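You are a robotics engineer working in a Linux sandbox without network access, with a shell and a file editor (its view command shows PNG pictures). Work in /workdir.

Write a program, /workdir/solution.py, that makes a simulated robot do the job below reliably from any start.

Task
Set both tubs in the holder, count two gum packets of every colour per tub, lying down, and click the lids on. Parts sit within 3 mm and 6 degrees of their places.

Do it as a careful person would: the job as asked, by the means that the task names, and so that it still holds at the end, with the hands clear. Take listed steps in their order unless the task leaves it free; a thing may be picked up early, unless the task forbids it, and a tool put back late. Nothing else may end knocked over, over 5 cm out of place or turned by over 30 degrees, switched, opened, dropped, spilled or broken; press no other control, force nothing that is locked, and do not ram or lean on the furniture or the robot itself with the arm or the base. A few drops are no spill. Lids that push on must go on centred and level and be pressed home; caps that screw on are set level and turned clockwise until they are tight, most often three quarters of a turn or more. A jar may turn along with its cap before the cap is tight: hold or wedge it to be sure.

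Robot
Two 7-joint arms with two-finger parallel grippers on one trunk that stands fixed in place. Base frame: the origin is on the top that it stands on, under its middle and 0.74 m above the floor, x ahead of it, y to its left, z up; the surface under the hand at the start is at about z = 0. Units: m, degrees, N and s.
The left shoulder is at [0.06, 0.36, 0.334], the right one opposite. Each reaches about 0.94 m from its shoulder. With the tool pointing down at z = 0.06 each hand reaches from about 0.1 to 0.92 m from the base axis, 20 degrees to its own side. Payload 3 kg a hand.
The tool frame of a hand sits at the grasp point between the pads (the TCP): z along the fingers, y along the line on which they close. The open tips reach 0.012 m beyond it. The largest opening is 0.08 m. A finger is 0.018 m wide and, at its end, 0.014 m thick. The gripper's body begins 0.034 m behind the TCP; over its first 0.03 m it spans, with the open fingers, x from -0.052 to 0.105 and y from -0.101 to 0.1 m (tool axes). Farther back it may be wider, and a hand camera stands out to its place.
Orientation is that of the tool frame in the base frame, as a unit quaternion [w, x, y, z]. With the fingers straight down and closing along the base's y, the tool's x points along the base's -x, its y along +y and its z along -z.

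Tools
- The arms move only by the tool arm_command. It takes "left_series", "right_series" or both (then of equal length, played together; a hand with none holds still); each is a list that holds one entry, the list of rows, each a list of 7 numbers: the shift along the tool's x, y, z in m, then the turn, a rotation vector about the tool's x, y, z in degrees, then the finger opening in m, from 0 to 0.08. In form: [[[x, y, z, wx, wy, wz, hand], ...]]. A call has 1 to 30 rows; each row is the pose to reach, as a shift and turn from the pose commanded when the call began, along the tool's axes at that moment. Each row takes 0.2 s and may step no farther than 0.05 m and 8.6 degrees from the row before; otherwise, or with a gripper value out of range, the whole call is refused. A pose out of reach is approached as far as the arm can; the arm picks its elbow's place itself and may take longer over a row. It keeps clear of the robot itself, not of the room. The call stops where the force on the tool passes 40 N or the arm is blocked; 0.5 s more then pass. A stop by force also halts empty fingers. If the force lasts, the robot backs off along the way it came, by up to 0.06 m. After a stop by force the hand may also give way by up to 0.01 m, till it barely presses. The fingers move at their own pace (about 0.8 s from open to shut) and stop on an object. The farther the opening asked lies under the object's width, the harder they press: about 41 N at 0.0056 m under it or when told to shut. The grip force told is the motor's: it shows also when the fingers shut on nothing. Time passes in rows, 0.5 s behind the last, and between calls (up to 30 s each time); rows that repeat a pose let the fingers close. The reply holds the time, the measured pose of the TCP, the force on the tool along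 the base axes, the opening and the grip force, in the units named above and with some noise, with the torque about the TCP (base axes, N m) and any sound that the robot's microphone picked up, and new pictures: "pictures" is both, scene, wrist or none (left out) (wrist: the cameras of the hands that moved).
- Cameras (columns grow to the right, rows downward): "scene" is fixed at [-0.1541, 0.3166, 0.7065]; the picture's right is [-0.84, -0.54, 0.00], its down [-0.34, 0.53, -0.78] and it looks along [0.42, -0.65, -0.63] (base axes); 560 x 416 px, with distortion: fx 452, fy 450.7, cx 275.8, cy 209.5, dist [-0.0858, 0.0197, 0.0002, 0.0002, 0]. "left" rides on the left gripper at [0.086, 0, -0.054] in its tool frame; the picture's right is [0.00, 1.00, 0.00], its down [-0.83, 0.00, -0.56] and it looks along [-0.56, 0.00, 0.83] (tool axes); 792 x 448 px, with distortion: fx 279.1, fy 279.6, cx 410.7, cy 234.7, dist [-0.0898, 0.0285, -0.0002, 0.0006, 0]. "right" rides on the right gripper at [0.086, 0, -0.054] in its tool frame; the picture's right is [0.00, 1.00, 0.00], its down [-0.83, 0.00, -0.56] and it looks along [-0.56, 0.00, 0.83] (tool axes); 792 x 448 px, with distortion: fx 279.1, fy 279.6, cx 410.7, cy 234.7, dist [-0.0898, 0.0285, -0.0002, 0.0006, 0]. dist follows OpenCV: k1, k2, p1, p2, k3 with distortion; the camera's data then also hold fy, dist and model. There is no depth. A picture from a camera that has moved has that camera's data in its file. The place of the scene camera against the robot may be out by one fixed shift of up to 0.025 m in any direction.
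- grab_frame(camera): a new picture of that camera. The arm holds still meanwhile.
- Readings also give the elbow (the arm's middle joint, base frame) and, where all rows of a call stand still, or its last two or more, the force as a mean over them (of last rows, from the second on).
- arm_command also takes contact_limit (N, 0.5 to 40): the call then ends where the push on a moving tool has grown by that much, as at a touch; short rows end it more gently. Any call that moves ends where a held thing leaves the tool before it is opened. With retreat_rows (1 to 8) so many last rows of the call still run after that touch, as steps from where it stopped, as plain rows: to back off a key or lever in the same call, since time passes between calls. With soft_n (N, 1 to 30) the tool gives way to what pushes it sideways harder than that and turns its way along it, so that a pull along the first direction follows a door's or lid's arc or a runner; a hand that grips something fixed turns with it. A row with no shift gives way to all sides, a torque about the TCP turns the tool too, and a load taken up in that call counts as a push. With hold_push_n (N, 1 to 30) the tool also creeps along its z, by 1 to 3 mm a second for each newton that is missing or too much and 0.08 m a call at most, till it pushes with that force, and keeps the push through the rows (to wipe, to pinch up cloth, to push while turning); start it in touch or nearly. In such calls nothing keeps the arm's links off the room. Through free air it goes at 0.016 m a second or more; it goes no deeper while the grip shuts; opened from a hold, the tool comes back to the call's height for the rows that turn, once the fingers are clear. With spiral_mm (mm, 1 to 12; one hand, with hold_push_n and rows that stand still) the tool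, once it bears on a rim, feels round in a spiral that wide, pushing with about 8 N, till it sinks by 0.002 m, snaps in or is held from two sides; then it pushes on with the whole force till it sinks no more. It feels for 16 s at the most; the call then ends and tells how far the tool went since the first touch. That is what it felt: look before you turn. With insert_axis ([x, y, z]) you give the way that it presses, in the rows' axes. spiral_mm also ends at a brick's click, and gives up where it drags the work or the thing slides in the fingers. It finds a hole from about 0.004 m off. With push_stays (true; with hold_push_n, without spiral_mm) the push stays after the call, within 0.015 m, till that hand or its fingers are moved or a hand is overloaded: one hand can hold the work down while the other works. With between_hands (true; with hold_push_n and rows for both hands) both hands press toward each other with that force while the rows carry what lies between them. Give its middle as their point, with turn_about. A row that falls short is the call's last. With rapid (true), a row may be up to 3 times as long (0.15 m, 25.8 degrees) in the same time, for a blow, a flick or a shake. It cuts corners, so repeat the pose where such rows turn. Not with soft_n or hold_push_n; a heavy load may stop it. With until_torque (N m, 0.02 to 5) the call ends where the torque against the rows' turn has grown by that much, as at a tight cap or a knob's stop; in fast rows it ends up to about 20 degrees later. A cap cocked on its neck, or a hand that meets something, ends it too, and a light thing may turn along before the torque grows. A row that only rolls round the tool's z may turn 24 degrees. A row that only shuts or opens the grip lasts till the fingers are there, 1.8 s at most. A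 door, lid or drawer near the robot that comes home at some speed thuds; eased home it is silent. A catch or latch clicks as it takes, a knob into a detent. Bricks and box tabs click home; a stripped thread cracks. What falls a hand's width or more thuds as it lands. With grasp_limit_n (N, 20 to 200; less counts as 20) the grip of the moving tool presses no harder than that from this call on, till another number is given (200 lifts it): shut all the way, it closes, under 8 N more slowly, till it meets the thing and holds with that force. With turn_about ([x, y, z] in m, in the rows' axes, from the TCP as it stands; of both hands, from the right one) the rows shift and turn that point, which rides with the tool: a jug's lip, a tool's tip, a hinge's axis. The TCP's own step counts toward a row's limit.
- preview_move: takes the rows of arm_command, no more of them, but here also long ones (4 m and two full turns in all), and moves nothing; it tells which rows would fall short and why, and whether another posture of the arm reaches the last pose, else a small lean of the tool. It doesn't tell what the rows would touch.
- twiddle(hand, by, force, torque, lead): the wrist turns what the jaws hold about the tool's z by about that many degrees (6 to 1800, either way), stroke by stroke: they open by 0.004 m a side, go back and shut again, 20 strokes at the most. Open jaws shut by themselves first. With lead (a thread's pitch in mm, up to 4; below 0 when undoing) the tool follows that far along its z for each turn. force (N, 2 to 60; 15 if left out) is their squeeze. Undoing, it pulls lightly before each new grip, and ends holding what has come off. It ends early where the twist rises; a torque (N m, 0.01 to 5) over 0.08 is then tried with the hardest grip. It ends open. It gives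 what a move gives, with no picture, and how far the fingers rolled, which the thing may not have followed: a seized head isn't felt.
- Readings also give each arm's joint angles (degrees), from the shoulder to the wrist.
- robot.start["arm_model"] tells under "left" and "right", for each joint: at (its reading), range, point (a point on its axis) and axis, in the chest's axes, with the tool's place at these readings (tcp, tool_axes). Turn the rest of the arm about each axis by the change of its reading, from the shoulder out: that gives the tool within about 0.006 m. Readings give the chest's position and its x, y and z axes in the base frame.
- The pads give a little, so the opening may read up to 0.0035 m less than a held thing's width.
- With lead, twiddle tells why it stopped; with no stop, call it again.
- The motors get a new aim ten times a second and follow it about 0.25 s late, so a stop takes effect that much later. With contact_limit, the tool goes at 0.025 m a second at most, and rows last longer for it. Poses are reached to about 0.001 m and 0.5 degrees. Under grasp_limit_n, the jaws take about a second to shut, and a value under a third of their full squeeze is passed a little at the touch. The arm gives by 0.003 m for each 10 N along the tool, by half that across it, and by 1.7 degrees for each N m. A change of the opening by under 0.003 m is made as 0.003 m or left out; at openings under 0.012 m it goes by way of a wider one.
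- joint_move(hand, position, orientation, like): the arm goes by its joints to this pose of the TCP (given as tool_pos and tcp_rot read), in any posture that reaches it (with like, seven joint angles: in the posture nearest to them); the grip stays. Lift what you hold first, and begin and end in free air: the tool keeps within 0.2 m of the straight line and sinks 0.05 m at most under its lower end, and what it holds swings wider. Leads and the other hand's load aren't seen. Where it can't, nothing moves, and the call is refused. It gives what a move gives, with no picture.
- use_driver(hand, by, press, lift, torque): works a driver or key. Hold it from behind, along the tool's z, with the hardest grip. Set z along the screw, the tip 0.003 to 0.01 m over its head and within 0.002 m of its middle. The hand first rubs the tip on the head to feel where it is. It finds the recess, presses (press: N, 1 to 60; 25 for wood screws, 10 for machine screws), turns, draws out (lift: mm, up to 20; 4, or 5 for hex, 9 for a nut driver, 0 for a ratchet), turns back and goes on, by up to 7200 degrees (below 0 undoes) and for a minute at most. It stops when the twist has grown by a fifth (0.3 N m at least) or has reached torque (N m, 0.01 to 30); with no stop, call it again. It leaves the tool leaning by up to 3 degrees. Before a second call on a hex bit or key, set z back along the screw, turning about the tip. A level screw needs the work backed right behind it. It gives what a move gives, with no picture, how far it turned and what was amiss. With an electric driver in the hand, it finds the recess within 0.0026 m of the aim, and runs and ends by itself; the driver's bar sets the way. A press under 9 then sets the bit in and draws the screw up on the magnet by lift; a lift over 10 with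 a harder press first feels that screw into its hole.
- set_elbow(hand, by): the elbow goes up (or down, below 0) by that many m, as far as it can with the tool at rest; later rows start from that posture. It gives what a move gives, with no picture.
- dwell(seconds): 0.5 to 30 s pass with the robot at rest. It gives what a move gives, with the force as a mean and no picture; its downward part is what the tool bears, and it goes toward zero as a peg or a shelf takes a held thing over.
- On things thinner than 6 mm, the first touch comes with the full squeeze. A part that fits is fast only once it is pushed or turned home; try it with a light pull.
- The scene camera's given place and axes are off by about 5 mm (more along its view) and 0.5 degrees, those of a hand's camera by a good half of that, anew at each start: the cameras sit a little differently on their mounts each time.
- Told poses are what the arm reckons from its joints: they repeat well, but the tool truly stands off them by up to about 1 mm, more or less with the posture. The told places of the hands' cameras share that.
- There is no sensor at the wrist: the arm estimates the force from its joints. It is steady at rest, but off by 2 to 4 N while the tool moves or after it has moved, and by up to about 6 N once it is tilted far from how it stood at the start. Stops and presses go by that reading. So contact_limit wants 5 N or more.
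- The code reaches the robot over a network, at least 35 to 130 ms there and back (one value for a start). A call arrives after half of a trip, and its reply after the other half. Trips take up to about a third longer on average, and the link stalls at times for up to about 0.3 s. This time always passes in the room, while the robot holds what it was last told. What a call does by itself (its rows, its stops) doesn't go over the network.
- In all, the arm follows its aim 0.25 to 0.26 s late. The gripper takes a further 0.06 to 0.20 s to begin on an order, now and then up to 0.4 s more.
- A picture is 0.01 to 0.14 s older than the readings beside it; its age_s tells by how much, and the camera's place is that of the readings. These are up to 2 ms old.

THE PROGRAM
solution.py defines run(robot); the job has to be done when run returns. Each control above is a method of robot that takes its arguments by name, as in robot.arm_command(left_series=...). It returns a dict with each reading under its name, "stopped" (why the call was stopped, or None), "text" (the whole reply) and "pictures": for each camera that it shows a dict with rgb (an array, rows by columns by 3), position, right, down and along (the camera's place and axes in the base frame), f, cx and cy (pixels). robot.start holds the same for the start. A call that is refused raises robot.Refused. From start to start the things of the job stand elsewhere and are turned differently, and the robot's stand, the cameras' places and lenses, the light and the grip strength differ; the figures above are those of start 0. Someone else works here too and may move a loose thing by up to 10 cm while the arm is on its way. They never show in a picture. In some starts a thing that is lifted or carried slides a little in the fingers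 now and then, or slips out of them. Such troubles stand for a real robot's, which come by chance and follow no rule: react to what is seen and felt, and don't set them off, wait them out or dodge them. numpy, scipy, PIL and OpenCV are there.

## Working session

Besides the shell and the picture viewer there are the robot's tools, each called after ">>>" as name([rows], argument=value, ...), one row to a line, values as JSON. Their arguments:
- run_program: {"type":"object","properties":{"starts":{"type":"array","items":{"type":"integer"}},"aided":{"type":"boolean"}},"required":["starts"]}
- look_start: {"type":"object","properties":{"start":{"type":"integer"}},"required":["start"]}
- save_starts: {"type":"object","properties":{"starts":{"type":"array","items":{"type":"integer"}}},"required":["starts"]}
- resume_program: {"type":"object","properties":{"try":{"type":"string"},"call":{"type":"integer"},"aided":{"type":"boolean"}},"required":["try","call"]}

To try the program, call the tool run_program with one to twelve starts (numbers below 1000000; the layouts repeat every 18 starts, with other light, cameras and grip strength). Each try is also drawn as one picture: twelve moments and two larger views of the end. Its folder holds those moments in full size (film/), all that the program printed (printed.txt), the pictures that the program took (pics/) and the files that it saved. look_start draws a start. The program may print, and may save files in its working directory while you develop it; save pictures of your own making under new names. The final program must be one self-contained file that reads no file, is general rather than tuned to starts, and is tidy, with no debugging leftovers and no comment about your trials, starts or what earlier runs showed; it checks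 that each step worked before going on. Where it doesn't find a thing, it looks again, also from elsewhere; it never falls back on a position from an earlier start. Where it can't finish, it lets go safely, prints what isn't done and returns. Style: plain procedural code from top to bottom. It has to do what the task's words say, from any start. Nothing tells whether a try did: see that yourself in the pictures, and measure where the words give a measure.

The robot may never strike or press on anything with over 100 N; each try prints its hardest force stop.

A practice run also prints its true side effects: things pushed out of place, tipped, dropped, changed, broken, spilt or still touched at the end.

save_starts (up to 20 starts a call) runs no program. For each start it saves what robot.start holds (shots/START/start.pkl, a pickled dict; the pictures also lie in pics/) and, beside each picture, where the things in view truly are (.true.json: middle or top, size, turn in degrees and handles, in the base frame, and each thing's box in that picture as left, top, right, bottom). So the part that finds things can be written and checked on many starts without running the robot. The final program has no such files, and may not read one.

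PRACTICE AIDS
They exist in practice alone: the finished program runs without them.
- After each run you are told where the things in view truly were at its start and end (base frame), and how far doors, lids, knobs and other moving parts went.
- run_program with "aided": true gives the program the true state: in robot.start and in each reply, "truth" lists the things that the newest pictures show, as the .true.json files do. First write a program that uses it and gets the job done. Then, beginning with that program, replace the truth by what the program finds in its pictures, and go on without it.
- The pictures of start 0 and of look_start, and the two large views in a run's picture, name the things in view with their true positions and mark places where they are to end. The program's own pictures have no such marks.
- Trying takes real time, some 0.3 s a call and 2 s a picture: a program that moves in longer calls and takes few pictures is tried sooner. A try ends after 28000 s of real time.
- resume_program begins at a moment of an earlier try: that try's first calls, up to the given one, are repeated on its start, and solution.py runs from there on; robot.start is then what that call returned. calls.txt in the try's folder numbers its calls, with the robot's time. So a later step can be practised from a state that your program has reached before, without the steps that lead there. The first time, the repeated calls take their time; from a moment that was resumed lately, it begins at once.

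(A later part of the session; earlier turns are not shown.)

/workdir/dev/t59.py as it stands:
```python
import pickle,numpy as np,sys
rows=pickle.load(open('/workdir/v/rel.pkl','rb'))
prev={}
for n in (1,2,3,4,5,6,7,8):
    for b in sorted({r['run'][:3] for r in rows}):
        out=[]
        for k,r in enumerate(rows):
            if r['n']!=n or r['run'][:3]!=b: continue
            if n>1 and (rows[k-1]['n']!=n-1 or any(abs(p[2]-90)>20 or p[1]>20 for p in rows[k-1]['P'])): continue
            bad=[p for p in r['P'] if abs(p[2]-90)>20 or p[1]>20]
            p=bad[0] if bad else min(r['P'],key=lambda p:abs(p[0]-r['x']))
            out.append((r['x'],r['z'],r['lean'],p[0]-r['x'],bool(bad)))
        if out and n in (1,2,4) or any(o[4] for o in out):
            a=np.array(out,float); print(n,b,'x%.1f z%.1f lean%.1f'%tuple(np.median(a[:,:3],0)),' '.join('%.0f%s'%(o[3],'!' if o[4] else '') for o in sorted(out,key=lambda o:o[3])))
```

>>> run_program(starts=[234,240,243,244,245,246,247,252,259,260,255,258], aided=true)

```text
start 234: the program ran to its end; ended at 1129 s after 635 calls; force stops 0; side effects: none; picture: runs/026_start234/film.png
truly, at the start (base frame, m): clear gum tub middle [0.068, -0.132, 0.033], turned -137.0 degrees; thick gum packet middle [0.167, -0.552, 0.019], turned 23.0 degrees; thick gum packet middle [0.185, -0.594, 0.019], turned 23.0 degrees; thick gum packet middle [0.313, -0.121, 0.019], turned -1.0 degrees; thick gum packet middle [0.392, -0.03, 0.019], turned -1.0 degrees; thick gum packet middle [0.391, -0.076, 0.019], turned -1.0 degrees; thick gum packet middle [0.391, -0.122, 0.019], turned -1.0 degrees; thick gum packet middle [0.315, 0.017, 0.019], turned -1.0 degrees; thick gum packet middle [0.314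, -0.029, 0.019], turned -1.0 degrees; clear gum tub middle [0.418, -0.436, 0.033], turned 5.0 degrees; thick gum packet middle [0.222, -0.679, 0.019], turned 23.0 degrees; thick gum packet middle [0.294, -0.648, 0.019], turned 23.0 degrees; thick gum packet middle [0.239, -0.521, 0.019], turned 23.0 degrees; thick gum packet middle [0.257, -0.563, 0.019], turned 23.0 degrees; thick gum packet middle [0.204, -0.637, 0.019], turned 23.0 degrees; thick gum packet middle [0.275, -0.606, 0.019], turned 23.0 degrees
truly, at the end (base frame, m): clear gum tub middle [0.321, -0.277, 0.041], turned 90.0 degrees; thick gum packet middle [0.32, -0.27, 0.023], turned 0.0 degrees; thick gum packet middle [0.319, -0.292, 0.023], turned 0.0 degrees; thick gum packet middle [0.32, -0.283, 0.023], turned 0.0 degrees; clear gum tub middle [0.321, -0.382, 0.041], turned -90.0 degrees; thick gum packet middle [0.321, -0.39, 0.023], turned 0.0 degrees; thick gum packet middle [0.322, -0.414, 0.023], turned -180.0 degrees; thick gum packet middle [0.319, -0.309, 0.023], turned 0.0 degrees; red tub lid middle [0.321, -0.382, 0.076], turned -90.0 degrees; red tub lid middle [0.321, -0.277, 0.076], turned -90.0 degrees; wooden gum rack middle [0.245, -0.629, 0.007], turned -48.0 degrees
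Both tubs are filled and closed.
calls 635 pics 113 real 1229s cpu 123s setbacks 1 ['103 the tub does not go into its pocket']

start 240: the program ran to its end; ended at 1105 s after 605 calls; force stops 0; side effects: none; picture: runs/026_start240/film.png
truly, at the start (base frame, m): clear gum tub middle [0.441, -0.207, 0.033], turned -133.0 degrees; thick gum packet middle [0.162, -0.574, 0.019], turned 37.0 degrees; thick gum packet middle [0.189, -0.611, 0.019], turned 37.0 degrees; thick gum packet middle [0.143, -0.211, 0.019], turned -25.0 degrees; thick gum packet middle [0.252, -0.161, 0.019], turned -25.0 degrees; thick gum packet middle [0.233, -0.202, 0.019], turned -25.0 degrees; thick gum packet middle [0.213, -0.244, 0.019], turned -25.0 degrees; thick gum packet middle [0.201, -0.086, 0.019], turned -25.0 degrees; thick gum packet middle [0.182, -0.127, 0.019], turned -25.0 degrees; clear gum tub middle [0.417, -0.377, 0.033], turned -3.0 degrees; thick gum packet middle [0.244, -0.685, 0.019], turned 37.0 degrees; thick gum packet middle [0.307, -0.638, 0.019], turned 37.0 degrees; thick gum packet middle [0.224, -0.528, 0.019], turned 37.0 degrees; thick gum packet middle [0.252, -0.565, 0.019], turned 37.0 degrees; thick gum packet middle [0.217, -0.648, 0.019], turned 37.0 degrees; thick gum packet middle [0.279, -0.602, 0.019], turned 37.0 degrees
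truly, at the end (base frame, m): clear gum tub middle [0.321, -0.278, 0.041], turned -90.0 degrees; thick gum packet middle [0.319, -0.255, 0.023], turned 180.0 degrees; thick gum packet middle [0.32, -0.247, 0.023], turned 180.0 degrees; thick gum packet middle [0.322, -0.369, 0.023], turned 180.0 degrees; thick gum packet middle [0.32, -0.389, 0.023], turned 180.0 degrees; clear gum tub middle [0.321, -0.383, 0.041], turned -90.0 degrees; thick gum packet middle [0.323, -0.359, 0.023], turned 0.0 degrees; thick gum packet middle [0.322, -0.351, 0.023], turned 0.0 degrees; thick gum packet middle [0.322, -0.378, 0.023], turned 0.0 degrees; red tub lid middle [0.321, -0.278, 0.076], turned -90.0 degrees; red tub lid middle [0.321, -0.383, 0.076], turned -90.0 degrees; wooden gum rack middle [0.23, -0.631, 0.007], turned -53.0 degrees
Both tubs are filled and closed.
calls 605 pics 105 real 1236s cpu 74s setbacks 0 []

start 243: the program ran to its end; ended at 957 s after 561 calls; force stops 0; side effects: none; picture: runs/026_start243/film.png
truly, at the start (base frame, m): clear gum tub middle [0.466, -0.131, 0.033], turned 139.0 degrees; thick gum packet middle [0.291, -0.319, 0.019], turned 0.0 degrees; thick gum packet middle [0.291, -0.365, 0.019], turned 0.0 degrees; thick gum packet middle [0.224, 0.108, 0.019], turned -9.0 degrees; thick gum packet middle [0.315, 0.187, 0.019], turned -9.0 degrees; thick gum packet middle [0.308, 0.141, 0.019], turned -9.0 degrees; thick gum packet middle [0.301, 0.096, 0.019], turned -9.0 degrees; thick gum packet middle [0.245, 0.244, 0.019], turned -9.0 degrees; thick gum packet middle [0.238, 0.198, 0.019], turned -9.0 degrees; clear gum tub middle [0.188, -0.539, 0.033], turned 164.0 degrees; thick gum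 packet middle [0.291, -0.457, 0.019], turned 0.0 degrees; thick gum packet middle [0.369, -0.457, 0.019], turned 0.0 degrees; thick gum packet middle [0.369, -0.319, 0.019], turned 0.0 degrees; thick gum packet middle [0.369, -0.365, 0.019], turned 0.0 degrees; thick gum packet middle [0.291, -0.411, 0.019], turned 0.0 degrees; thick gum packet middle [0.369, -0.411, 0.019], turned 0.0 degrees
truly, at the end (base frame, m): thick gum packet middle [0.321, -0.151, 0.023], turned -180.0 degrees; clear gum tub middle [0.32, -0.183, 0.041], turned -90.0 degrees; thick gum packet middle [0.322, -0.159, 0.023], turned 0.0 degrees; red tub lid middle [0.321, -0.079, 0.076], turned -90.0 degrees; red tub lid middle [0.32, -0.183, 0.076], turned -90.0 degrees
Both tubs are filled and closed.
calls 561 pics 102 real 1101s cpu 44s setbacks 0 []

start 244: the program ran to its end; ended at 899 s after 529 calls; force stops 0; side effects: none; picture: runs/026_start244/film.png
truly, at the start (base frame, m): clear gum tub middle [0.482, 0.265, 0.033], turned 39.0 degrees; thick gum packet middle [0.208, -0.293, 0.019], turned -7.0 degrees; thick gum packet middle [0.203, -0.338, 0.019], turned -7.0 degrees; thick gum packet middle [0.28, 0.017, 0.019], turned 25.0 degrees; thick gum packet middle [0.312, 0.133, 0.019], turned 25.0 degrees; thick gum packet middle [0.332, 0.091, 0.019], turned 25.0 degrees; thick gum packet middle [0.351, 0.049, 0.019], turned 25.0 degrees; thick gum packet middle [0.222, 0.142, 0.019], turned 25.0 degrees; thick gum packet middle [0.242, 0.1, 0.019], turned 25.0 degrees; clear gum tub middle [0.432, -0.248, 0.033], turned 5.0 degrees; thick gum packet middle [0.192, -0.43, 0.019], turned -7.0 degrees; thick gum packet middle [0.27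, -0.439, 0.019], turned -7.0 degrees; thick gum packet middle [0.285, -0.301, 0.019], turned -7.0 degrees; thick gum packet middle [0.28, -0.347, 0.019], turned -7.0 degrees; thick gum packet middle [0.197, -0.384, 0.019], turned -7.0 degrees; thick gum packet middle [0.275, -0.393, 0.019], turned -7.0 degrees
truly, at the end (base frame, m): clear gum tub middle [0.321, -0.181, 0.041], turned -90.0 degrees; thick gum packet middle [0.322, -0.046, 0.023], turned 0.0 degrees; thick gum packet middle [0.321, -0.174, 0.023], turned -180.0 degrees; thick gum packet middle [0.321, -0.196, 0.023], turned -180.0 degrees; thick gum packet middle [0.319, -0.186, 0.023], turned 0.0 degrees; thick gum packet middle [0.32, -0.213, 0.023], turned 0.0 degrees; clear gum tub middle [0.321, -0.078, 0.041], turned -90.0 degrees; thick gum packet middle [0.321, -0.054, 0.023], turned 0.0 degrees; thick gum packet middle [0.323, -0.086, 0.023], turned 0.0 degrees; thick gum packet middle [0.323, -0.094, 0.023], turned -180.0 degrees; thick gum packet middle [0.32, -0.205, 0.023], turned 0.0 degrees; thick gum packet middle [0.319, -0.11, 0.023], turned 0.0 degrees; red tub lid middle [0.321, -0.078, 0.076], turned 90.0 degrees; red tub lid middle [0.321, -0.181, 0.076], turned 90.0 degrees; lollipop middle [0.288, 0.846, 0.053], turned -53.0 degrees; wooden lollipop rack middle [0.29, 0.955, 0.016], turned -90.0 degrees
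Both tubs are filled and closed.
calls 529 pics 102 real 1035s cpu 44s setbacks 0 []

start 245: the program ran to its end; ended at 1105 s after 629 calls; force stops 0; side effects: none; picture: runs/026_start245/film.png
truly, at the start (base frame, m): clear gum tub middle [0.403, 0.188, 0.033], turned 33.0 degrees; thick gum packet middle [0.268, -0.248, 0.019], turned -7.0 degrees; thick gum packet middle [0.263, -0.293, 0.019], turned -7.0 degrees; thick gum packet middle [0.17, 0.142, 0.019], turned -8.0 degrees; thick gum packet middle [0.261, 0.222, 0.019], turned -8.0 degrees; thick gum packet middle [0.254, 0.176, 0.019], turned -8.0 degrees; thick gum packet middle [0.248, 0.131, 0.019], turned -8.0 degrees; thick gum packet middle [0.191, 0.279, 0.019], turned -8.0 degrees; thick gum packet middle [0.184, 0.233, 0.019], turned -8.0 degrees; clear gum tub middle [0.194, -0.029, 0.033], turned 40.0 degrees; thick gum packet middle [0.252, -0.385, 0.019], turned -7.0 degrees; thick gum packet middle [0.329, -0.394, 0.019], turned -7.0 degrees; thick gum packet middle [0.346, -0.257, 0.019], turned -7.0 degrees; thick gum packet middle [0.34, -0.303, 0.019], turned -7.0 degrees; thick gum packet middle [0.257, -0.339, 0.019], turned -7.0 degrees; thick gum packet middle [0.335, -0.348, 0.019], turned -7.0 degrees
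truly, at the end (base frame, m): clear gum tub middle [0.321, -0.082, 0.041], turned -90.0 degrees; thick gum packet middle [0.318, -0.082, 0.023], turned 180.0 degrees; clear gum tub middle [0.321, 0.021, 0.041], turned 90.0 degrees; thick gum packet middle [0.319, 0.053, 0.023], turned 0.0 degrees; thick gum packet middle [0.321, -0.066, 0.023], turned 180.0 degrees; thick gum packet middle [0.324, -0.09, 0.023], turned 179.0 degrees; red tub lid middle [0.321, 0.021, 0.076], turned 90.0 degrees; red tub lid middle [0.321, -0.082, 0.076], turned 90.0 degrees; lollipop middle [0.29, 0.672, 0.053], turned -16.0 degrees; black tree stand middle [0.325, 0.81, 0.077], turned -90.0 degrees; lollipop middle [0.291, 0.618, 0.053], turned 21.0 degrees
Both tubs are filled and closed.
calls 629 pics 118 real 1193s cpu 95s setbacks 1 ['83 a tub is not where it was']

start 246: the program ran to its end; ended at 949 s after 564 calls; force stops 0; side effects: none; picture: runs/026_start246/film.png
truly, at the start (base frame, m): clear gum tub middle [0.45, -0.022, 0.033], turned -76.0 degrees; thick gum packet middle [0.189, -0.291, 0.019], turned -1.0 degrees; thick gum packet middle [0.189, -0.337, 0.019], turned -1.0 degrees; thick gum packet middle [0.235, 0.061, 0.019], turned 27.0 degrees; thick gum packet middle [0.262, 0.178, 0.019], turned 27.0 degrees; thick gum packet middle [0.283, 0.137, 0.019], turned 27.0 degrees; thick gum packet middle [0.304, 0.096, 0.019], turned 27.0 degrees; thick gum packet middle [0.171, 0.183, 0.019], turned 27.0 degrees; thick gum packet middle [0.192, 0.142, 0.019], turned 27.0 degrees; clear gum tub middle [0.469, -0.159, 0.033], turned 72.0 degrees; thick gum packet middle [0.187, -0.429, 0.019], turned -1.0 degrees; thick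 gum packet middle [0.265, -0.431, 0.019], turned -1.0 degrees; thick gum packet middle [0.267, -0.293, 0.019], turned -1.0 degrees; thick gum packet middle [0.267, -0.339, 0.019], turned -1.0 degrees; thick gum packet middle [0.188, -0.383, 0.019], turned -1.0 degrees; thick gum packet middle [0.266, -0.385, 0.019], turned -1.0 degrees
truly, at the end (base frame, m): clear gum tub middle [0.321, -0.028, 0.041], turned -90.0 degrees; thick gum packet middle [0.322, 0.004, 0.023], turned -180.0 degrees; thick gum packet middle [0.32, -0.14, 0.03], turned 0.0 degrees; thick gum packet middle [0.321, -0.156, 0.023], turned 180.0 degrees; clear gum tub middle [0.321, -0.132, 0.041], turned 90.0 degrees; thick gum packet middle [0.321, -0.005, 0.023], turned 0.0 degrees; thick gum packet middle [0.321, -0.131, 0.03], turned 0.0 degrees; thick gum packet middle [0.324, -0.164, 0.023], turned 0.0 degrees; red tub lid middle [0.321, -0.028, 0.076], turned 90.0 degrees; red tub lid middle [0.321, -0.132, 0.076], turned -90.0 degrees; black tree stand middle [0.325, 0.76, 0.077], turned -90.0 degrees; lollipop middle [0.29, 0.622, 0.053], turned -16.0 degrees
Both tubs are filled and closed.
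calls 564 pics 102 real 1090s cpu 43s setbacks 0 []

start 247: the program ran to its end; ended at 1222 s after 658 calls; force stops 0; side effects: none; picture: runs/026_start247/film.png
truly, at the start (base frame, m): clear gum tub middle [0.397, -0.191, 0.033], turned 92.0 degrees; thick gum packet middle [0.205, -0.413, 0.019], turned -20.0 degrees; thick gum packet middle [0.189, -0.456, 0.019], turned -20.0 degrees; thick gum packet middle [0.337, 0.026, 0.019], turned 37.0 degrees; thick gum packet middle [0.192, 0.088, 0.019], turned 37.0 degrees; clear gum tub middle [0.155, -0.193, 0.033], turned -91.0 degrees; thick gum packet middle [0.158, -0.543, 0.019], turned -20.0 degrees; thick gum packet middle [0.232, -0.569, 0.019], turned -20.0 degrees; thick gum packet middle [0.278, -0.439, 0.019], turned -20.0 degrees; thick gum packet middle [0.263, -0.483, 0.019], turned -20.0 degrees; thick gum packet middle [0.174, -0.499, 0.019], turned -20.0 degrees; thick gum packet middle [0.247, -0.526, 0.019], turned -20.0 degrees; thick gum packet middle [0.247, 0.015, 0.019], turned 37.0 degrees; thick gum packet middle [0.253, 0.135, 0.019], turned 37.0 degrees; red tub lid middle [0.527, -0.019, 0.008], turned 4.0 degrees; red tub lid middle [0.372, -0.626, 0.008], turned 90.0 degrees
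truly, at the end (base frame, m): clear gum tub middle [0.321, -0.177, 0.041], turned -90.0 degrees; thick gum packet middle [0.321, -0.259, 0.023], turned 0.0 degrees; thick gum packet middle [0.321, -0.267, 0.023], turned 180.0 degrees; thick gum packet middle [0.322, -0.275, 0.023], turned 180.0 degrees; thick gum packet middle [0.321, -0.188, 0.023], turned 180.0 degrees; clear gum tub middle [0.321, -0.283, 0.041], turned -90.0 degrees; thick gum packet middle [0.32, -0.251, 0.023], turned 0.0 degrees; thick gum packet middle [0.322, -0.202, 0.016], turned 0.0 degrees; thick gum packet middle [0.321, -0.313, 0.023], turned 179.0 degrees; red tub lid middle [0.321, -0.283, 0.076], turned -90.0 degrees; red tub lid middle [0.321, -0.177, 0.076], turned 90.0 degrees; wooden lollipop rack middle [0.29, 0.855, 0.016], turned -90.0 degrees
Both tubs are filled and closed.
calls 658 pics 114 real 1363s cpu 125s setbacks 0 []

start 252: the program ran to its end; ended at 1001 s after 559 calls; force stops 0; side effects: none; picture: runs/026_start252/film.png
truly, at the start (base frame, m): clear gum tub middle [0.068, -0.132, 0.033], turned -137.0 degrees; thick gum packet middle [0.185, -0.594, 0.019], turned 23.0 degrees; thick gum packet middle [0.313, -0.121, 0.019], turned -1.0 degrees; thick gum packet middle [0.392, -0.031, 0.019], turned -1.0 degrees; thick gum packet middle [0.391, -0.077, 0.019], turned -1.0 degrees; thick gum packet middle [0.391, -0.123, 0.019], turned -1.0 degrees; thick gum packet middle [0.315, 0.017, 0.019], turned -1.0 degrees; thick gum packet middle [0.314, -0.029, 0.019], turned -1.0 degrees; clear gum tub middle [0.417, -0.436, 0.033], turned 5.0 degrees; thick gum packet middle [0.222, -0.679, 0.019], turned 23.0 degrees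; thick gum packet middle [0.293, -0.648, 0.019], turned 23.0 degrees; thick gum packet middle [0.239, -0.521, 0.019], turned 23.0 degrees; thick gum packet middle [0.257, -0.563, 0.019], turned 23.0 degrees; thick gum packet middle [0.204, -0.637, 0.019], turned 23.0 degrees; thick gum packet middle [0.275, -0.606, 0.019], turned 23.0 degrees; thick gum packet middle [0.313, -0.075, 0.019], turned -1.0 degrees
truly, at the end (base frame, m): clear gum tub middle [0.321, -0.277, 0.041], turned 90.0 degrees; thick gum packet middle [0.318, -0.359, 0.023], turned -179.0 degrees; thick gum packet middle [0.322, -0.35, 0.023], turned 1.0 degrees; thick gum packet middle [0.32, -0.271, 0.023], turned -180.0 degrees; thick gum packet middle [0.32, -0.293, 0.023], turned -180.0 degrees; thick gum packet middle [0.32, -0.285, 0.023], turned 180.0 degrees; clear gum tub middle [0.32, -0.382, 0.041], turned -90.0 degrees; thick gum packet middle [0.323, -0.254, 0.023], turned 0.0 degrees; thick gum packet middle [0.324, -0.245, 0.023], turned 0.0 degrees; thick gum packet middle [0.321, -0.367, 0.023], turned 1.0 degrees; thick gum packet middle [0.321, -0.414, 0.023], turned -179.0 degrees; red tub lid middle [0.32, -0.382, 0.076], turned -90.0 degrees; red tub lid middle [0.321, -0.277, 0.076], turned -90.0 degrees; wooden gum rack middle [0.245, -0.629, 0.007], turned -48.0 degrees
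Both tubs are filled and closed.
calls 559 pics 105 real 1179s cpu 95s setbacks 0 []

start 259: the program ran to its end; ended at 829 s after 490 calls; force stops 0; side effects: none; picture: runs/026_start259/film.png
truly, at the start (base frame, m): clear gum tub middle [0.408, -0.415, 0.033], turned 99.0 degrees; thick gum packet middle [0.231, -0.575, 0.019], turned -26.0 degrees; thick gum packet middle [0.211, -0.616, 0.019], turned -26.0 degrees; thick gum packet middle [0.263, -0.259, 0.019], turned 24.0 degrees; thick gum packet middle [0.298, -0.143, 0.019], turned 24.0 degrees; thick gum packet middle [0.316, -0.185, 0.019], turned 24.0 degrees; thick gum packet middle [0.335, -0.227, 0.019], turned 24.0 degrees; thick gum packet middle [0.208, -0.132, 0.019], turned 24.0 degrees; thick gum packet middle [0.226, -0.174, 0.019], turned 24.0 degrees; clear gum tub middle [0.45, -0.664, 0.033], turned -17.0 degrees; thick gum packet middle [0.171, -0.699, 0.019], turned -26.0 degrees; thick gum packet middle [0.241, -0.733, 0.019], turned -26.0 degrees; thick gum packet middle [0.302, -0.609, 0.019], turned -26.0 degrees; thick gum packet middle [0.281, -0.65, 0.019], turned -26.0 degrees; thick gum packet middle [0.191, -0.657, 0.019], turned -26.0 degrees; thick gum packet middle [0.261, -0.692, 0.019], turned -26.0 degrees
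truly, at the end (base frame, m): clear gum tub middle [0.321, -0.378, 0.041], turned 90.0 degrees; thick gum packet middle [0.322, -0.46, 0.023], turned 0.0 degrees; thick gum packet middle [0.32, -0.452, 0.023], turned 0.0 degrees; thick gum packet middle [0.321, -0.372, 0.023], turned 0.0 degrees; thick gum packet middle [0.32, -0.385, 0.023], turned 179.0 degrees; thick gum packet middle [0.321, -0.515, 0.023], turned 1.0 degrees; thick gum packet middle [0.32, -0.402, 0.023], turned 0.0 degrees; clear gum tub middle [0.321, -0.483, 0.041], turned -90.0 degrees; thick gum packet middle [0.321, -0.477, 0.023], turned 0.0 degrees; thick gum packet middle [0.321, -0.468, 0.023], turned 0.0 degrees; thick gum packet middle [0.322, -0.498, 0.023], turned 1.0 degrees; thick gum packet middle [0.321, -0.489, 0.023], turned 0.0 degrees; thick gum packet middle [0.322, -0.506, 0.023], turned 1.0 degrees; thick gum packet middle [0.32, -0.41, 0.023], turned 0.0 degrees; red tub lid middle [0.321, -0.378, 0.076], turned 90.0 degrees; red tub lid middle [0.321, -0.483, 0.076], turned -90.0 degrees
Both tubs are filled and closed.
calls 490 pics 97 real 975s cpu 46s setbacks 0 []

start 260: the program ran to its end; ended at 1044 s after 573 calls; force stops 0; side effects: none; picture: runs/026_start260/film.png
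truly, at the start (base frame, m): clear gum tub middle [0.45, -0.51, 0.033], turned -120.0 degrees; thick gum packet middle [0.132, -0.622, 0.019], turned 36.0 degrees; thick gum packet middle [0.159, -0.659, 0.019], turned 36.0 degrees; thick gum packet middle [0.194, -0.269, 0.019], turned 21.0 degrees; thick gum packet middle [0.233, -0.155, 0.019], turned 21.0 degrees; thick gum packet middle [0.25, -0.198, 0.019], turned 21.0 degrees; thick gum packet middle [0.266, -0.241, 0.019], turned 21.0 degrees; thick gum packet middle [0.144, -0.14, 0.019], turned 21.0 degrees; thick gum packet middle [0.16, -0.183, 0.019], turned 21.0 degrees; clear gum tub middle [0.41, -0.668, 0.033], turned -77.0 degrees; thick gum packet middle [0.213, -0.733, 0.019], turned 36.0 degrees; thick gum packet middle [0.276, -0.687, 0.019], turned 36.0 degrees; thick gum packet middle [0.195, -0.576, 0.019], turned 36.0 degrees; thick gum packet middle [0.222, -0.613, 0.019], turned 36.0 degrees; thick gum packet middle [0.186, -0.696, 0.019], turned 36.0 degrees; thick gum packet middle [0.249, -0.65, 0.019], turned 36.0 degrees
truly, at the end (base frame, m): clear gum tub middle [0.321, -0.379, 0.041], turned 90.0 degrees; thick gum packet middle [0.321, -0.451, 0.023], turned -180.0 degrees; thick gum packet middle [0.319, -0.363, 0.023], turned -180.0 degrees; thick gum packet middle [0.322, -0.371, 0.023], turned -180.0 degrees; thick gum packet middle [0.32, -0.38, 0.023], turned 179.0 degrees; thick gum packet middle [0.32, -0.514, 0.023], turned 1.0 degrees; thick gum packet middle [0.321, -0.505, 0.023], turned 1.0 degrees; clear gum tub middle [0.32, -0.483, 0.041], turned -90.0 degrees; thick gum packet middle [0.321, -0.347, 0.023], turned 0.0 degrees; thick gum packet middle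 [0.321, -0.355, 0.023], turned 0.0 degrees; thick gum packet middle [0.32, -0.476, 0.023], turned -180.0 degrees; thick gum packet middle [0.321, -0.468, 0.023], turned -180.0 degrees; thick gum packet middle [0.32, -0.497, 0.023], turned 1.0 degrees; thick gum packet middle [0.321, -0.487, 0.023], turned 0.0 degrees; red tub lid middle [0.321, -0.379, 0.076], turned -90.0 degrees; red tub lid middle [0.32, -0.483, 0.076], turned 90.0 degrees
Both tubs are filled and closed.
calls 573 pics 103 real 1195s cpu 66s setbacks 0 []

start 255: the program ran to its end; ended at 962 s after 525 calls; force stops 0; side effects: none; picture: runs/026_start255/film.png
truly, at the start (base frame, m): clear gum tub middle [0.062, 0.151, 0.033], turned -113.0 degrees; thick gum packet middle [0.396, -0.075, 0.019], turned 2.0 degrees; thick gum packet middle [0.398, -0.121, 0.019], turned 2.0 degrees; thick gum packet middle [0.308, 0.259, 0.019], turned -2.0 degrees; thick gum packet middle [0.388, 0.349, 0.019], turned -2.0 degrees; thick gum packet middle [0.387, 0.303, 0.019], turned -2.0 degrees; thick gum packet middle [0.386, 0.257, 0.019], turned -2.0 degrees; thick gum packet middle [0.312, 0.397, 0.019], turned -2.0 degrees; thick gum packet middle [0.31, 0.351, 0.019], turned -2.0 degrees; clear gum tub middle [0.204, -0.35, 0.033], turned -12.0 degrees; thick gum packet middle [0.401, -0.213, 0.019], turned 2.0 degrees; thick gum packet middle [0.479, -0.21, 0.019], turned 2.0 degrees; thick gum packet middle [0.474, -0.072, 0.019], turned 2.0 degrees; thick gum packet middle [0.476, -0.118, 0.019], turned 2.0 degrees; thick gum packet middle [0.399, -0.167, 0.019], turned 2.0 degrees; thick gum packet middle [0.477, -0.164, 0.019], turned 2.0 degrees
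truly, at the end (base frame, m): clear gum tub middle [0.321, 0.122, 0.041], turned 90.0 degrees; thick gum packet middle [0.321, 0.145, 0.023], turned 179.0 degrees; thick gum packet middle [0.32, 0.153, 0.023], turned -180.0 degrees; clear gum tub middle [0.321, 0.017, 0.041], turned 90.0 degrees; thick gum packet middle [0.32, 0.023, 0.023], turned -180.0 degrees; thick gum packet middle [0.32, 0.012, 0.023], turned 179.0 degrees; thick gum packet middle [0.322, 0.001, 0.023], turned -180.0 degrees; red tub lid middle [0.321, 0.017, 0.076], turned -90.0 degrees; red tub lid middle [0.321, 0.122, 0.076], turned 90.0 degrees; lollipop middle [0.291, 0.718, 0.053], turned 21.0 degrees; lollipop middle [0.291, 0.664, 0.053], turned 21.0 degrees; lollipop middle [0.289, 0.612, 0.053], turned 58.0 degrees; wooden lollipop rack middle [0.29, 0.665, 0.016], turned -90.0 degrees
Both tubs are filled and closed.
calls 525 pics 105 real 1104s cpu 48s setbacks 0 []

start 258: the program ran to its end; ended at 1219 s after 650 calls; force stops 0; side effects: none; picture: runs/026_start258/film.png
truly, at the start (base frame, m): clear gum tub middle [0.441, -0.207, 0.033], turned -133.0 degrees; thick gum packet middle [0.162, -0.574, 0.019], turned 37.0 degrees; thick gum packet middle [0.189, -0.611, 0.019], turned 37.0 degrees; thick gum packet middle [0.143, -0.211, 0.019], turned -25.0 degrees; thick gum packet middle [0.252, -0.161, 0.019], turned -25.0 degrees; thick gum packet middle [0.233, -0.202, 0.019], turned -25.0 degrees; thick gum packet middle [0.213, -0.244, 0.019], turned -25.0 degrees; thick gum packet middle [0.201, -0.086, 0.019], turned -25.0 degrees; thick gum packet middle [0.182, -0.127, 0.019], turned -25.0 degrees; clear gum tub middle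 [0.417, -0.377, 0.033], turned -3.0 degrees; thick gum packet middle [0.244, -0.685, 0.019], turned 37.0 degrees; thick gum packet middle [0.307, -0.638, 0.019], turned 37.0 degrees; thick gum packet middle [0.224, -0.528, 0.019], turned 37.0 degrees; thick gum packet middle [0.252, -0.565, 0.019], turned 37.0 degrees; thick gum packet middle [0.217, -0.648, 0.019], turned 37.0 degrees; thick gum packet middle [0.279, -0.602, 0.019], turned 37.0 degrees
truly, at the end (base frame, m): clear gum tub middle [0.32, -0.278, 0.041], turned -90.0 degrees; thick gum packet middle [0.318, -0.382, 0.016], turned 0.0 degrees; thick gum packet middle [0.32, -0.399, 0.029], turned 0.0 degrees; thick gum packet middle [0.321, -0.377, 0.03], turned 0.0 degrees; thick gum packet middle [0.322, -0.41, 0.031], turned 0.0 degrees; thick gum packet middle [0.319, -0.31, 0.023], turned -180.0 degrees; clear gum tub middle [0.321, -0.383, 0.041], turned -90.0 degrees; thick gum packet middle [0.322, -0.363, 0.023], turned 0.0 degrees; thick gum packet middle [0.321, -0.355, 0.023], turned 0.0 degrees; thick gum packet middle [0.323, -0.391, 0.031], turned 0.0 degrees; red tub lid middle [0.32, -0.278, 0.076], turned -90.0 degrees; red tub lid middle [0.321, -0.383, 0.076], turned -90.0 degrees; wooden gum rack middle [0.228, -0.632, 0.007], turned -53.0 degrees
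Both tubs are filled and closed.
calls 650 pics 124 real 1347s cpu 135s setbacks 2 ['552 the lid is not in the left hand', '567 a lid is not where it was']
```

```bash
cd /workdir && python3 dev/rows2.py '026*' | cut -c1-260; OMP_NUM_THREADS=1 python3 dev/t58.py 026; python3 dev/t59.py; cat dev/rows2.py
```

```text
234 408 l tub tilt 10 35(t100 z17) 24(t80 z14) 9(t100 z12)
240 502 l tub tilt 0 32 24 15 2 -1(t90 z31) -17
243 216 r tub tilt 0 31 21 12 11(t180 z24)
244 447 l tub tilt 0 31 22 14 7(t154 z23) -7 -15
245 300 r tub tilt 0 31 23 13 -4(t90 z30)
246 184 r tub tilt 10 35(t100 z16) 26(t100 z14) -1(t170 z2)
247 345 l tub tilt 0 3 0(t90 z31)
258 187 l tub tilt 11 31(t101 z17) 23(t101 z14) 13(t101 z12)
260 253 l tub tilt 0 32 24 16 8(t153 z22) -7 -15
102
1 026 x3.3 z38.9 lean1.1 -2 -1 -0 -0 -0 -0 -0 0 0 0 1 1 1 1 1 1 1 2 2 2 2 3 5 6
2 026 x4.9 z41.5 lean1.8 -2 -1 -0 -0 -0 0 0! 0 1 1 1 1 1 1 1 2 2 2 2 2 2 2 3 3
4 026 x-4.7 z37.9 lean-1.8 -3 -3 -3 -2 -2 -2 -2 -1 -0 -0
6 026 x-5.0 z39.3 lean-1.8 -1 -0 -0 -0 11!
exec(open('/workdir/dev/ld.py').read())
"""rows2.py glob: for each release, the new state of the tub if it isn't a clean row"""
for d in sorted(glob.glob('/workdir/runs/'+sys.argv[1])):
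    R=Run(d.split('/')[-1]); out=[]; bad=set()
    for i,m in R.meta.items():
        if m['who'][1]=='add_packet' and not m['load']:
            tr=R.rec[i][2].get('truth') or []
            tubs=[t for t in tr if t['name'].endswith('tub') and apart(moved(*t['centre']),m['tool'])<0.03]
            if not tubs: continue
            c=np.array(tubs[0]['centre']); P=sorted([((np.array(t['centre'])-c)*1000).tolist()+[t['tilt']] for t in tr if 'packet' in t['name'] and norm(np.array(t['centre'])[:2]-c[:2])<0.04],key=lambda p:-p[1])
            ok=all(abs(p[3]-90)<4 and p[2]<-16 for p in P) and tubs[0]['tilt']<2
            key=round(c[1]*10)
            if not ok and (key not in bad or len(sys.argv)>2):
                bad.add(key); print(d[-3:],i,m['hand'][0],'tub tilt',tubs[0]['tilt'],' '.join('%.0f%s'%(p[1],'' if abs(p[3]-90)<3 and p[2]<-16 else '(t%d z%.0f)'%(p[3],p[2]+41-12.5)) for p in P))
```

```bash
cd /workdir && s(){ echo "--- $1 $2"; awk -v a=$(($2-$3)) -v b=$2 '$1+0>=a && $1+0<=b {p=1} $1+0>b {exit} p' runs/026_start$1/log.txt | sed -e 's/ \[[-0-9]*, [-0-9]*, [-0-9]*, [-0-9]*, [-0-9]*, [-0-9]*, [-0-9]*\]//' -e 's/<[a-z_]* arm_c//' | cut -c1-150; }; s 246 184 12; s 258 187 11; s 247 345 34
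```

```text
--- 246 184
172 t322 hop<travel joint r [0.3212, -0.1334, 0.1253] F [0.1, 0.4, 1.6] op 0.007 like-off 0  
173 t323 snap r [0.3211, -0.1329, 0.1253] F [0.1, 0.4, 1.6] op 0.007   
     hold err[0.1 -5.9 86.3 mm 0.2 deg tilt 90]
     entry -5.5 -> -5.5
174 t324 feel_down r [0.3207, -0.1376, 0.1108] F [1.7, -0.4, 3.7] op 0.007   
175 t326 feel_down r [0.3203, -0.1374, 0.089] F [0.4, 0.1, 3.0] op 0.007   
176 t328 join_row r [0.3204, -0.1381, 0.0673] F [0.2, 0.6, 3.4] op 0.007   
177 t329 feel_down r [0.3211, -0.1365, 0.0676] F [0.2, 0.1, 4.0] op 0.007   
178 t331 feel_down r [0.3209, -0.1375, 0.0469] F [-0.3, -1.4, 2.5] op 0.007   
179 t332 join_row r [0.3212, -0.1255, 0.0474] F [0.1, -1.0, 3.9] op 0.007   
180 t334 join_row r [0.3213, -0.1397, 0.0475] F [0.5, -0.6, 1.4] op 0.007   
181 t335 join_row r [0.3208, -0.1372, 0.0446] F [0.5, -0.2, 3.9] op 0.007   
182 t336 let_go r [0.3207, -0.1379, 0.0446] F [1.0, -3.6, 4.2] op 0.0109   
183 t338 add_packet r [0.32, -0.1331, 0.1246] F [0.1, -0.9, 2.2] op 0.0122   
184 t339 snap r [0.3202, -0.1331, 0.1247] F [0.2, -0.9, 2.1] op 0.0282   
     in tub [(3, 0, 13, 2, 170), (30, 2, 25, -1, 100), (39, 1, 26, -1, 100)]
     in tub []
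===== add_packet
== come_down ('white', '(0.1923 0.1417 0.0085 y27.5)', ('right', (0.028, 180, 0, 0, 0.0, 0.0), 0), np.float64(1.7), 'None')
--- 258 187
176 t352 snap l [0.3204, -0.3823, 0.1248] F [-0.5, -1.6, 0.6] op 0.007   
     hold err[1.4 -6.3 85.8 mm 0.1 deg tilt 90]
     entry -5.5 -> -5.5
177 t353 feel_down l [0.3206, -0.3863, 0.112] F [-1.8, -2.3, 1.1] op 0.007   
178 t355 feel_down l [0.3203, -0.3859, 0.0897] F [-1.3, -1.4, 0.2] op 0.007   
179 t357 join_row l [0.3206, -0.3863, 0.068] F [-0.5, -0.8, 0.9] op 0.007   
180 t358 feel_down l [0.3206, -0.3863, 0.0679] F [-0.5, -0.8, 0.9] op 0.007   
181 t359 feel_down l [0.3206, -0.3863, 0.048] F [0.2, -1.5, 1.4] op 0.007   
182 t361 join_row l [0.3204, -0.3751, 0.0481] F [0.3, -2.2, -0.9] op 0.007   
183 t362 join_row l [0.3208, -0.3889, 0.0479] F [-0.2, -1.8, 1.3] op 0.007   
184 t363 join_row l [0.3201, -0.3867, 0.0453] F [0.0, -1.1, -0.2] op 0.007   
185 t364 let_go l [0.3204, -0.3878, 0.0458] F [0.9, -3.7, 1.0] op 0.011   
186 t366 add_packet l [0.3201, -0.3813, 0.1243] F [-0.9, -1.7, -0.1] op 0.0122   
187 t367 snap l [0.3203, -0.3816, 0.1248] F [-0.8, -1.5, -0.5] op 0.0281   
     in tub [(21, 1, 23, 1, 101), (31, -2, 25, 1, 101), (39, -1, 27, 0, 101)]
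     in tub []
===== add_packet
== come_down ('white', '(0.2022 -0.0848 0.0085 y155.0)', ('left', (0.028, 0, 0, 0, 0.0, 0.0), 0), np.float64(1.7), 'None')
--- 247 345
311 t660 hop<travel joint l [0.3993, 0.7562, 0.3631] F [0.0, -0.8, 0.0] op 0.0278 like-off 0  
312 t663 hop<travel joint l [0.5353, 0.3601, 0.502] F [0.5, 0.5, 0.4] op 0.0278 like-off 0  
313 t666 hop<travel joint l [0.556, -0.1303, 0.328] F [-2.3, -0.3, -0.5] op 0.0278 like-off 1  
314 t668 hop<travel joint l [0.25, -0.4384, 0.1401] F [-1.8, -0.9, -0.8] op 0.0278 like-off 0  
315 t670 snap l [0.2497, -0.4384, 0.1402] F [0.4, 0.1, -0.2] op 0.0278   
     refit rack True [0.58, 0.56, 0.5, 0.22, 0.56] (0.2778 -0.4726 0.0000 y71.5) moved 1.6  0.2s
     refit green True [0.81] (0.2479 -0.4392 0.0085 y161.3) moved 0.8 err[-0.1 -0.2 -0.0 mm 0.3 deg tilt 90] 0.0s
316 t671 come_down l [0.2479, -0.439, 0.0691] F [0.6, -1.4, -0.6] op 0.0278   
317 t672 snap l [0.248, -0.4388, 0.069] F [0.6, -0.4, -0.7] op 0.0278   
     refit green True [0.53] (0.2480 -0.4390 0.0085 y162.0) moved 0.1 err[-0.0 -0.0 -0.0 mm 1.0 deg tilt 90] 0.0s
318 t675 take l [0.2481, -0.4401, 0.0349] F [0.1, -2.0, -0.8] op 0.0278   
319 t676 shut l [0.2484, -0.4401, 0.0356] F [1.1, -1.7, 0.4] op 0.007   
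320 t677 take l [0.2484, -0.44, 0.0471] F [-0.7, -1.3, -0.7] op 0.007   
321 t678 rise l [0.2475, -0.4393, 0.1401] F [-1.3, -1.7, -1.5] op 0.007   
322 t681 hop<travel joint l [0.4408, -0.178, 0.2449] F [-0.2, -0.5, -0.3] op 0.007 like-off 0  
323 t682 hop<travel joint l [0.3208, -0.178, 0.1251] F [-0.6, -0.6, 0.6] op 0.007 like-off 2  
324 t683 snap l [0.3208, -0.178, 0.1249] F [-0.7, -0.7, 0.4] op 0.007   
     hold err[-0.3 -0.0 0.9 mm -0.1 deg tilt 92]
     entry -5.5 -> -7.5
325 t684 feel_down l [0.3203, -0.1837, 0.1115] F [-1.6, -0.1, 0.3] op 0.0067   
326 t686 feel_down l [0.3204, -0.1837, 0.0891] F [-0.7, -1.9, -0.3] op 0.007   
327 t688 join_row l [0.3203, -0.184, 0.0673] F [-1.3, -1.1, 0.8] op 0.0067   
328 t689 feel_down l [0.3209, -0.1832, 0.0674] F [-0.3, -1.1, 0.2] op 0.0067   
329 t690 feel_down l [0.3204, -0.1841, 0.0586] F [-1.3, -0.2, -0.7] op 0.0067  STOP stopped in row 4 (left hand): the force on the tool changed by as 
330 t691 feel_down l [0.3208, -0.1827, 0.065] F [0.0, -1.4, 0.8] op 0.0067   
331 t692 feel_down l [0.3207, -0.1814, 0.0652] F [-1.2, -0.4, 0.4] op 0.0067   
332 t694 feel_down l [0.3213, -0.1828, 0.06] F [0.6, -1.0, 1.4] op 0.0067  STOP stopped in row 4 (left hand): the force on the tool changed by as much
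333 t694 feel_down l [0.3195, -0.1808, 0.0648] F [-0.1, -1.9, -0.1] op 0.0067   
334 t696 feel_down l [0.3195, -0.1795, 0.0652] F [-1.5, -1.0, -1.4] op 0.0067   
335 t697 feel_down l [0.3193, -0.1807, 0.0599] F [0.0, -0.6, 1.7] op 0.0067  STOP stopped in row 4 (left hand): the force on the tool changed by as mu
336 t698 feel_down l [0.3213, -0.1807, 0.0652] F [-1.0, -1.3, -1.0] op 0.0067   
337 t699 feel_down l [0.321, -0.1794, 0.0651] F [-0.9, -0.5, 0.1] op 0.0067   
338 t700 feel_down l [0.3212, -0.1799, 0.06] F [-0.2, -1.2, 3.3] op 0.0067  STOP stopped in row 4 (left hand): the force on the tool changed by as muc
339 t701 feel_down l [0.3201, -0.1785, 0.0651] F [-0.3, -0.8, -0.4] op 0.0067   
340 t702 feel_down l [0.3202, -0.1771, 0.0654] F [-0.8, -1.3, 0.3] op 0.0067   
341 t703 feel_down l [0.3202, -0.1769, 0.0601] F [-0.6, -1.9, 1.9] op 0.0067  STOP stopped in row 4 (left hand): the force on the tool changed by as m
342 t704 feel_down l [0.321, -0.1771, 0.0654] F [-1.9, 0.8, -0.7] op 0.0067   
343 t705 let_go l [0.3208, -0.1773, 0.0653] F [-0.5, 0.1, -1.9] op 0.0118   
344 t707 add_packet l [0.3209, -0.1771, 0.1245] F [1.1, -0.5, -0.9] op 0.0118   
345 t708 snap l [0.321, -0.1772, 0.1243] F [1.1, -0.4, -0.7] op 0.0278   
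     in tub [(-22, 0, 15, 0, 90), (-14, 1, 15, 0, 90), (-4, -1, 15, 0, 90), (8, -2, 15, 0, 90), (16, -1, 15, 0, 90), (24, -1, 15, 0, 90), (32, 0, 15, 
     in tub [(1, -4, 36, 0, 90), (4, -4, 15, 4, 90)]
===== add_packet
== come_down ('orange', '(0.3368 -0.4196 0.0085 y161.5)', ('right', (0.028, 180, 14, 0, 0.0, 0.0), 0), np.float64(6.5), 'None')
```

```bash
cd /workdir && python3 dev/rows2.py '026*' all | cut -c1-120; s(){ echo "--- $1 $2"; awk -v a=$(($2-$3)) -v b=$2 '$1+0>=a && $1+0<=b {p=1} $1+0>b {exit} p' runs/026_start$1/log.txt | sed -e 's/ \[[-0-9]*, [-0-9]*, [-0-9]*, [-0-9]*, [-0-9]*, [-0-9]*, [-0-9]*\]//' -e 's/<[a-z_]* arm_c//' | grep -v "hop<\|refit\|==\|hold err" | cut -c1-$4; }; s 244 447 9 150; s 243 216 9 150; s 245 300 22 100;  grep "in tub" runs/026_start247/log.txt | sed -n '15,20p' | cut -c1-100
```

```text
234 408 l tub tilt 10 35(t100 z17) 24(t80 z14) 9(t100 z12)
234 442 l tub tilt 10 34(t100 z16) 24(t80 z14) 9(t100 z12) -9(t100 z8)
234 482 r tub tilt 10 34(t100 z16) 24(t80 z14) 7(t100 z12) -6(t80 z8) -18(t100 z6)
234 519 r tub tilt 10 33(t100 z16) 23(t80 z14) 8(t100 z12) -1(t152 z24) -12(t80 z8) -20(t100 z6)
234 559 r tub tilt 10 34(t100 z16) 26(t80 z14) 18(t100 z12) 7(t80 z10) -5(t100 z8) -13(t80 z8) -21(t100 z6)
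240 502 l tub tilt 0 32 24 15 2 -1(t90 z31) -17
240 540 r tub tilt 0 32 24 15 3 0(t90 z31) -15(t0 z24) -17
243 216 r tub tilt 0 31 21 12 11(t180 z24)
243 276 r tub tilt 0 32 24 16 8 7(t180 z24) -8
243 313 r tub tilt 0 32 24 16 8 6(t180 z24) -9 -25
244 447 l tub tilt 0 31 22 14 7(t154 z23) -7 -15
245 300 r tub tilt 0 31 23 13 -4(t90 z30)
245 340 r tub tilt 0 31 23 14 7(t150 z23) -13(t90 z31)
245 377 r tub tilt 0 32 24 16 1 -3(t90 z31) -15(t90 z31)
246 184 r tub tilt 10 35(t100 z16) 26(t100 z14) -1(t170 z2)
246 221 r tub tilt 10 34(t100 z16) 25(t100 z14) -2(t170 z2) -20(t62 z12)
246 258 r tub tilt 10 34(t100 z16) 25(t100 z14) 5(t170 z4) -12(t65 z14) -18(t65 z8)
246 289 r tub tilt 10 33(t100 z16) 24(t100 z14) 9(t170 z4) -6(t103 z17) -12(t80 z8) -20(t80 z6)
246 328 l tub tilt 0 31 21 6(t180 z4) 2(t90 z18) -8(t96 z17) -16 -24
247 345 l tub tilt 0 3 0(t90 z31)
247 380 r tub tilt 0 6(t90 z31) 5 -19(t180 z4)
247 418 r tub tilt 0 26(t0 z4) 11 -19(t180 z4)
247 444 r tub tilt 0 26(t0 z4) 12(t81 z10) -4(t101 z17) -19(t180 z4)
247 484 r tub tilt 0 25(t0 z4) 9 6(t90 z31) -10 -24(t180 z4)
247 521 r tub tilt 0 25(t0 z4) 10(t90 z31) 9 0(t90 z30) -11 -25(t180 z4)
247 567 r tub tilt 0 29(t90 z18) 25(t0 z4) 12(t37 z10) 12(t143 z20) 1(t90 z31) -11 -26(t180 z4)
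258 187 l tub tilt 11 31(t101 z17) 23(t101 z14) 13(t101 z12)
258 223 l tub tilt 10 31(t100 z16) 23(t100 z14) 3(t170 z4) -23(t145 z14)
258 260 l tub tilt 10 31(t100 z16) 23(t100 z14) 3(t170 z4) -10(t110 z17) -23(t148 z14)
258 294 r tub tilt 10 30(t100 z14) 22(t100 z14) 3(t170 z4) 0(t100 z17) -14(t133 z14) -25(t132 z14)
258 332 l tub tilt 0 28 20 5(t137 z17) 0(t180 z4) -8(t124 z18) -16(t124 z16) -27(t119 z18)
260 253 l tub tilt 0 32 24 16 8(t153 z22) -7 -15
--- 244 447
438 t748 feel_down l [0.3208, -0.0714, 0.0654] F [0.2, -0.3, -1.8] op 0.0068   
439 t749 feel_down l [0.3212, -0.0788, 0.0658] F [0.4, 0.0, -1.8] op 0.0068   
440 t750 feel_down l [0.3213, -0.0791, 0.0603] F [1.2, -0.4, 0.4] op 0.0068  STOP stopped in row 3 (left hand): the force on the tool changed by as mu
441 t751 feel_down l [0.3204, -0.0795, 0.066] F [-0.5, 0.7, -1.2] op 0.0068   
442 t752 feel_down l [0.3206, -0.0818, 0.0656] F [-0.3, 1.2, 0.2] op 0.0068   
443 t754 feel_down l [0.3205, -0.082, 0.0604] F [1.7, 1.0, 1.8] op 0.0068  STOP stopped in row 4 (left hand): the force on the tool changed by as much
444 t754 feel_down l [0.3208, -0.0804, 0.0654] F [-0.1, -0.2, -1.5] op 0.0068   
445 t756 let_go l [0.3209, -0.0804, 0.0658] F [-0.1, -0.5, -0.6] op 0.0118   
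446 t757 add_packet l [0.3209, -0.0769, 0.1248] F [0.4, -0.4, -1.2] op 0.0118   
447 t758 snap l [0.3208, -0.077, 0.1246] F [0.5, -0.4, -1.0] op 0.0277   
     in tub [(-31, 0, 15, 0, 90), (-14, -1, 15, 0, 90), (-4, 0, 15, 0, 90), (8, -1, 15, 0, 90), (16, -2, 15, -1, 90), (25, 2, 15, 0, 90), (33, -1, 15,
     in tub [(-16, 2, 15, 0, 90), (-8, -2, 15, 0, 90), (6, 0, 28, 0, 154), (13, 1, 15, 0, 90), (21, 0, 15, 1, 90), (30, -1, 15, 1, 90)]
--- 243 216
207 t393 feel_down r [0.3198, -0.0758, 0.0648] F [1.2, -0.8, 0.1] op 0.007   
208 t394 feel_down r [0.3202, -0.077, 0.0645] F [0.9, -0.6, 0.4] op 0.007   
209 t395 feel_down r [0.3202, -0.0767, 0.0592] F [1.6, -0.9, 3.9] op 0.007  STOP stopped in row 4 (right hand): the force on the tool changed by as mu
210 t396 feel_down r [0.3202, -0.0783, 0.0649] F [2.6, -1.4, -0.1] op 0.007   
211 t397 feel_down r [0.3197, -0.0807, 0.0648] F [2.2, -0.4, 1.9] op 0.007   
212 t398 feel_down r [0.3201, -0.0795, 0.0592] F [1.9, 0.0, 4.7] op 0.007  STOP stopped in row 4 (right hand): the force on the tool changed by as muc
213 t399 feel_down r [0.3197, -0.0808, 0.0642] F [2.3, -0.5, 1.0] op 0.007   
214 t401 let_go r [0.3197, -0.0808, 0.0642] F [2.1, 0.1, 1.3] op 0.0122   
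215 t402 add_packet r [0.3203, -0.0791, 0.1247] F [2.2, -0.9, -0.1] op 0.0122   
216 t403 snap r [0.3203, -0.079, 0.1244] F [2.2, -0.8, -0.2] op 0.0281   
     in tub [(10, 0, 29, 0, 180), (11, -2, 15, 0, 90), (20, 0, 15, 1, 90), (30, -1, 15, 1, 90)]
     in tub []
--- 245 300
278 t574 feel_down r [0.3201, -0.0789, 0.0599] F [0.0, -1.4, 2.7] op 0.0069  STOP stopped in row 3 (
279 t575 feel_down r [0.3209, -0.0805, 0.065] F [-0.9, -1.7, -1.6] op 0.0069   
280 t576 feel_down r [0.3204, -0.0826, 0.0658] F [0.5, -1.0, -1.0] op 0.0069   
281 t577 feel_down r [0.3206, -0.0824, 0.0598] F [-0.5, -1.8, 1.9] op 0.0069  STOP stopped in row 3 
282 t578 feel_down r [0.3202, -0.0826, 0.0653] F [-0.1, -2.3, -1.8] op 0.0069   
283 t579 feel_down r [0.3203, -0.0788, 0.0654] F [0.6, -2.6, 0.0] op 0.0069   
284 t580 feel_down r [0.3205, -0.0785, 0.0598] F [1.3, -1.5, 3.5] op 0.0069  STOP stopped in row 4 (
285 t581 feel_down r [0.3207, -0.0795, 0.0655] F [0.7, -0.3, -1.5] op 0.0069   
286 t582 feel_down r [0.3204, -0.0837, 0.0652] F [0.7, -1.0, -0.4] op 0.0069   
287 t583 feel_down r [0.3203, -0.0831, 0.0597] F [2.2, -1.1, 2.4] op 0.0069  STOP stopped in row 3 (
288 t584 feel_down r [0.3198, -0.0835, 0.0654] F [3.1, -1.2, -1.2] op 0.0069   
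289 t585 feel_down r [0.3202, -0.0771, 0.0652] F [2.6, -1.5, -2.2] op 0.0069   
290 t586 feel_down r [0.3203, -0.0766, 0.0599] F [1.5, -1.3, 3.0] op 0.0069  STOP stopped in row 3 (
291 t587 feel_down r [0.3199, -0.0777, 0.0651] F [1.4, -2.0, -0.1] op 0.0069   
292 t588 feel_down r [0.3196, -0.0846, 0.0656] F [0.9, -1.0, 0.1] op 0.0069   
293 t589 feel_down r [0.3202, -0.0843, 0.0598] F [0.5, -0.1, 2.3] op 0.0069  STOP stopped in row 3 (
294 t590 feel_down r [0.32, -0.0852, 0.065] F [1.7, -2.2, -1.7] op 0.0069   
295 t590 feel_down r [0.3201, -0.0874, 0.065] F [1.5, -2.3, -0.4] op 0.0069   
296 t592 feel_down r [0.3201, -0.0871, 0.0599] F [1.0, 0.0, 2.0] op 0.0069  STOP stopped in row 3 (r
297 t592 feel_down r [0.3201, -0.0872, 0.0652] F [1.5, -1.8, -0.9] op 0.0069   
298 t594 let_go r [0.3202, -0.0872, 0.0656] F [1.6, -1.5, 0.0] op 0.012   
299 t595 add_packet r [0.3206, -0.0824, 0.125] F [1.5, -0.4, -0.4] op 0.012   
300 t597 snap r [0.3207, -0.0825, 0.1248] F [1.5, -0.6, -0.2] op 0.0279   
     in tub [(-5, 0, 35, 0, 90), (12, 0, 15, -2, 90), (22, 0, 15, 0, 90), (30, 0, 15, 0, 90)]
     in tub []
     in tub [(-22, 0, 15, 0, 90), (-14, 1, 15, 0, 90), (-4, -1, 15, 0, 90), (8, -2, 15, 0, 90), (16,
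     in tub []
     in tub [(-22, 0, 15, 0, 90), (-14, 1, 15, 0, 90), (-4, -1, 15, 0, 90), (8, -2, 15, 0, 90), (16,
     in tub [(3, -1, 15, 3, 90)]
     in tub [(-22, 0, 15, 0, 90), (-14, 1, 15, 0, 90), (-4, -1, 15, 0, 90), (8, -2, 15, 0, 90), (16,
     in tub [(1, -4, 36, 0, 90), (4, -4, 15, 4, 90)]
```

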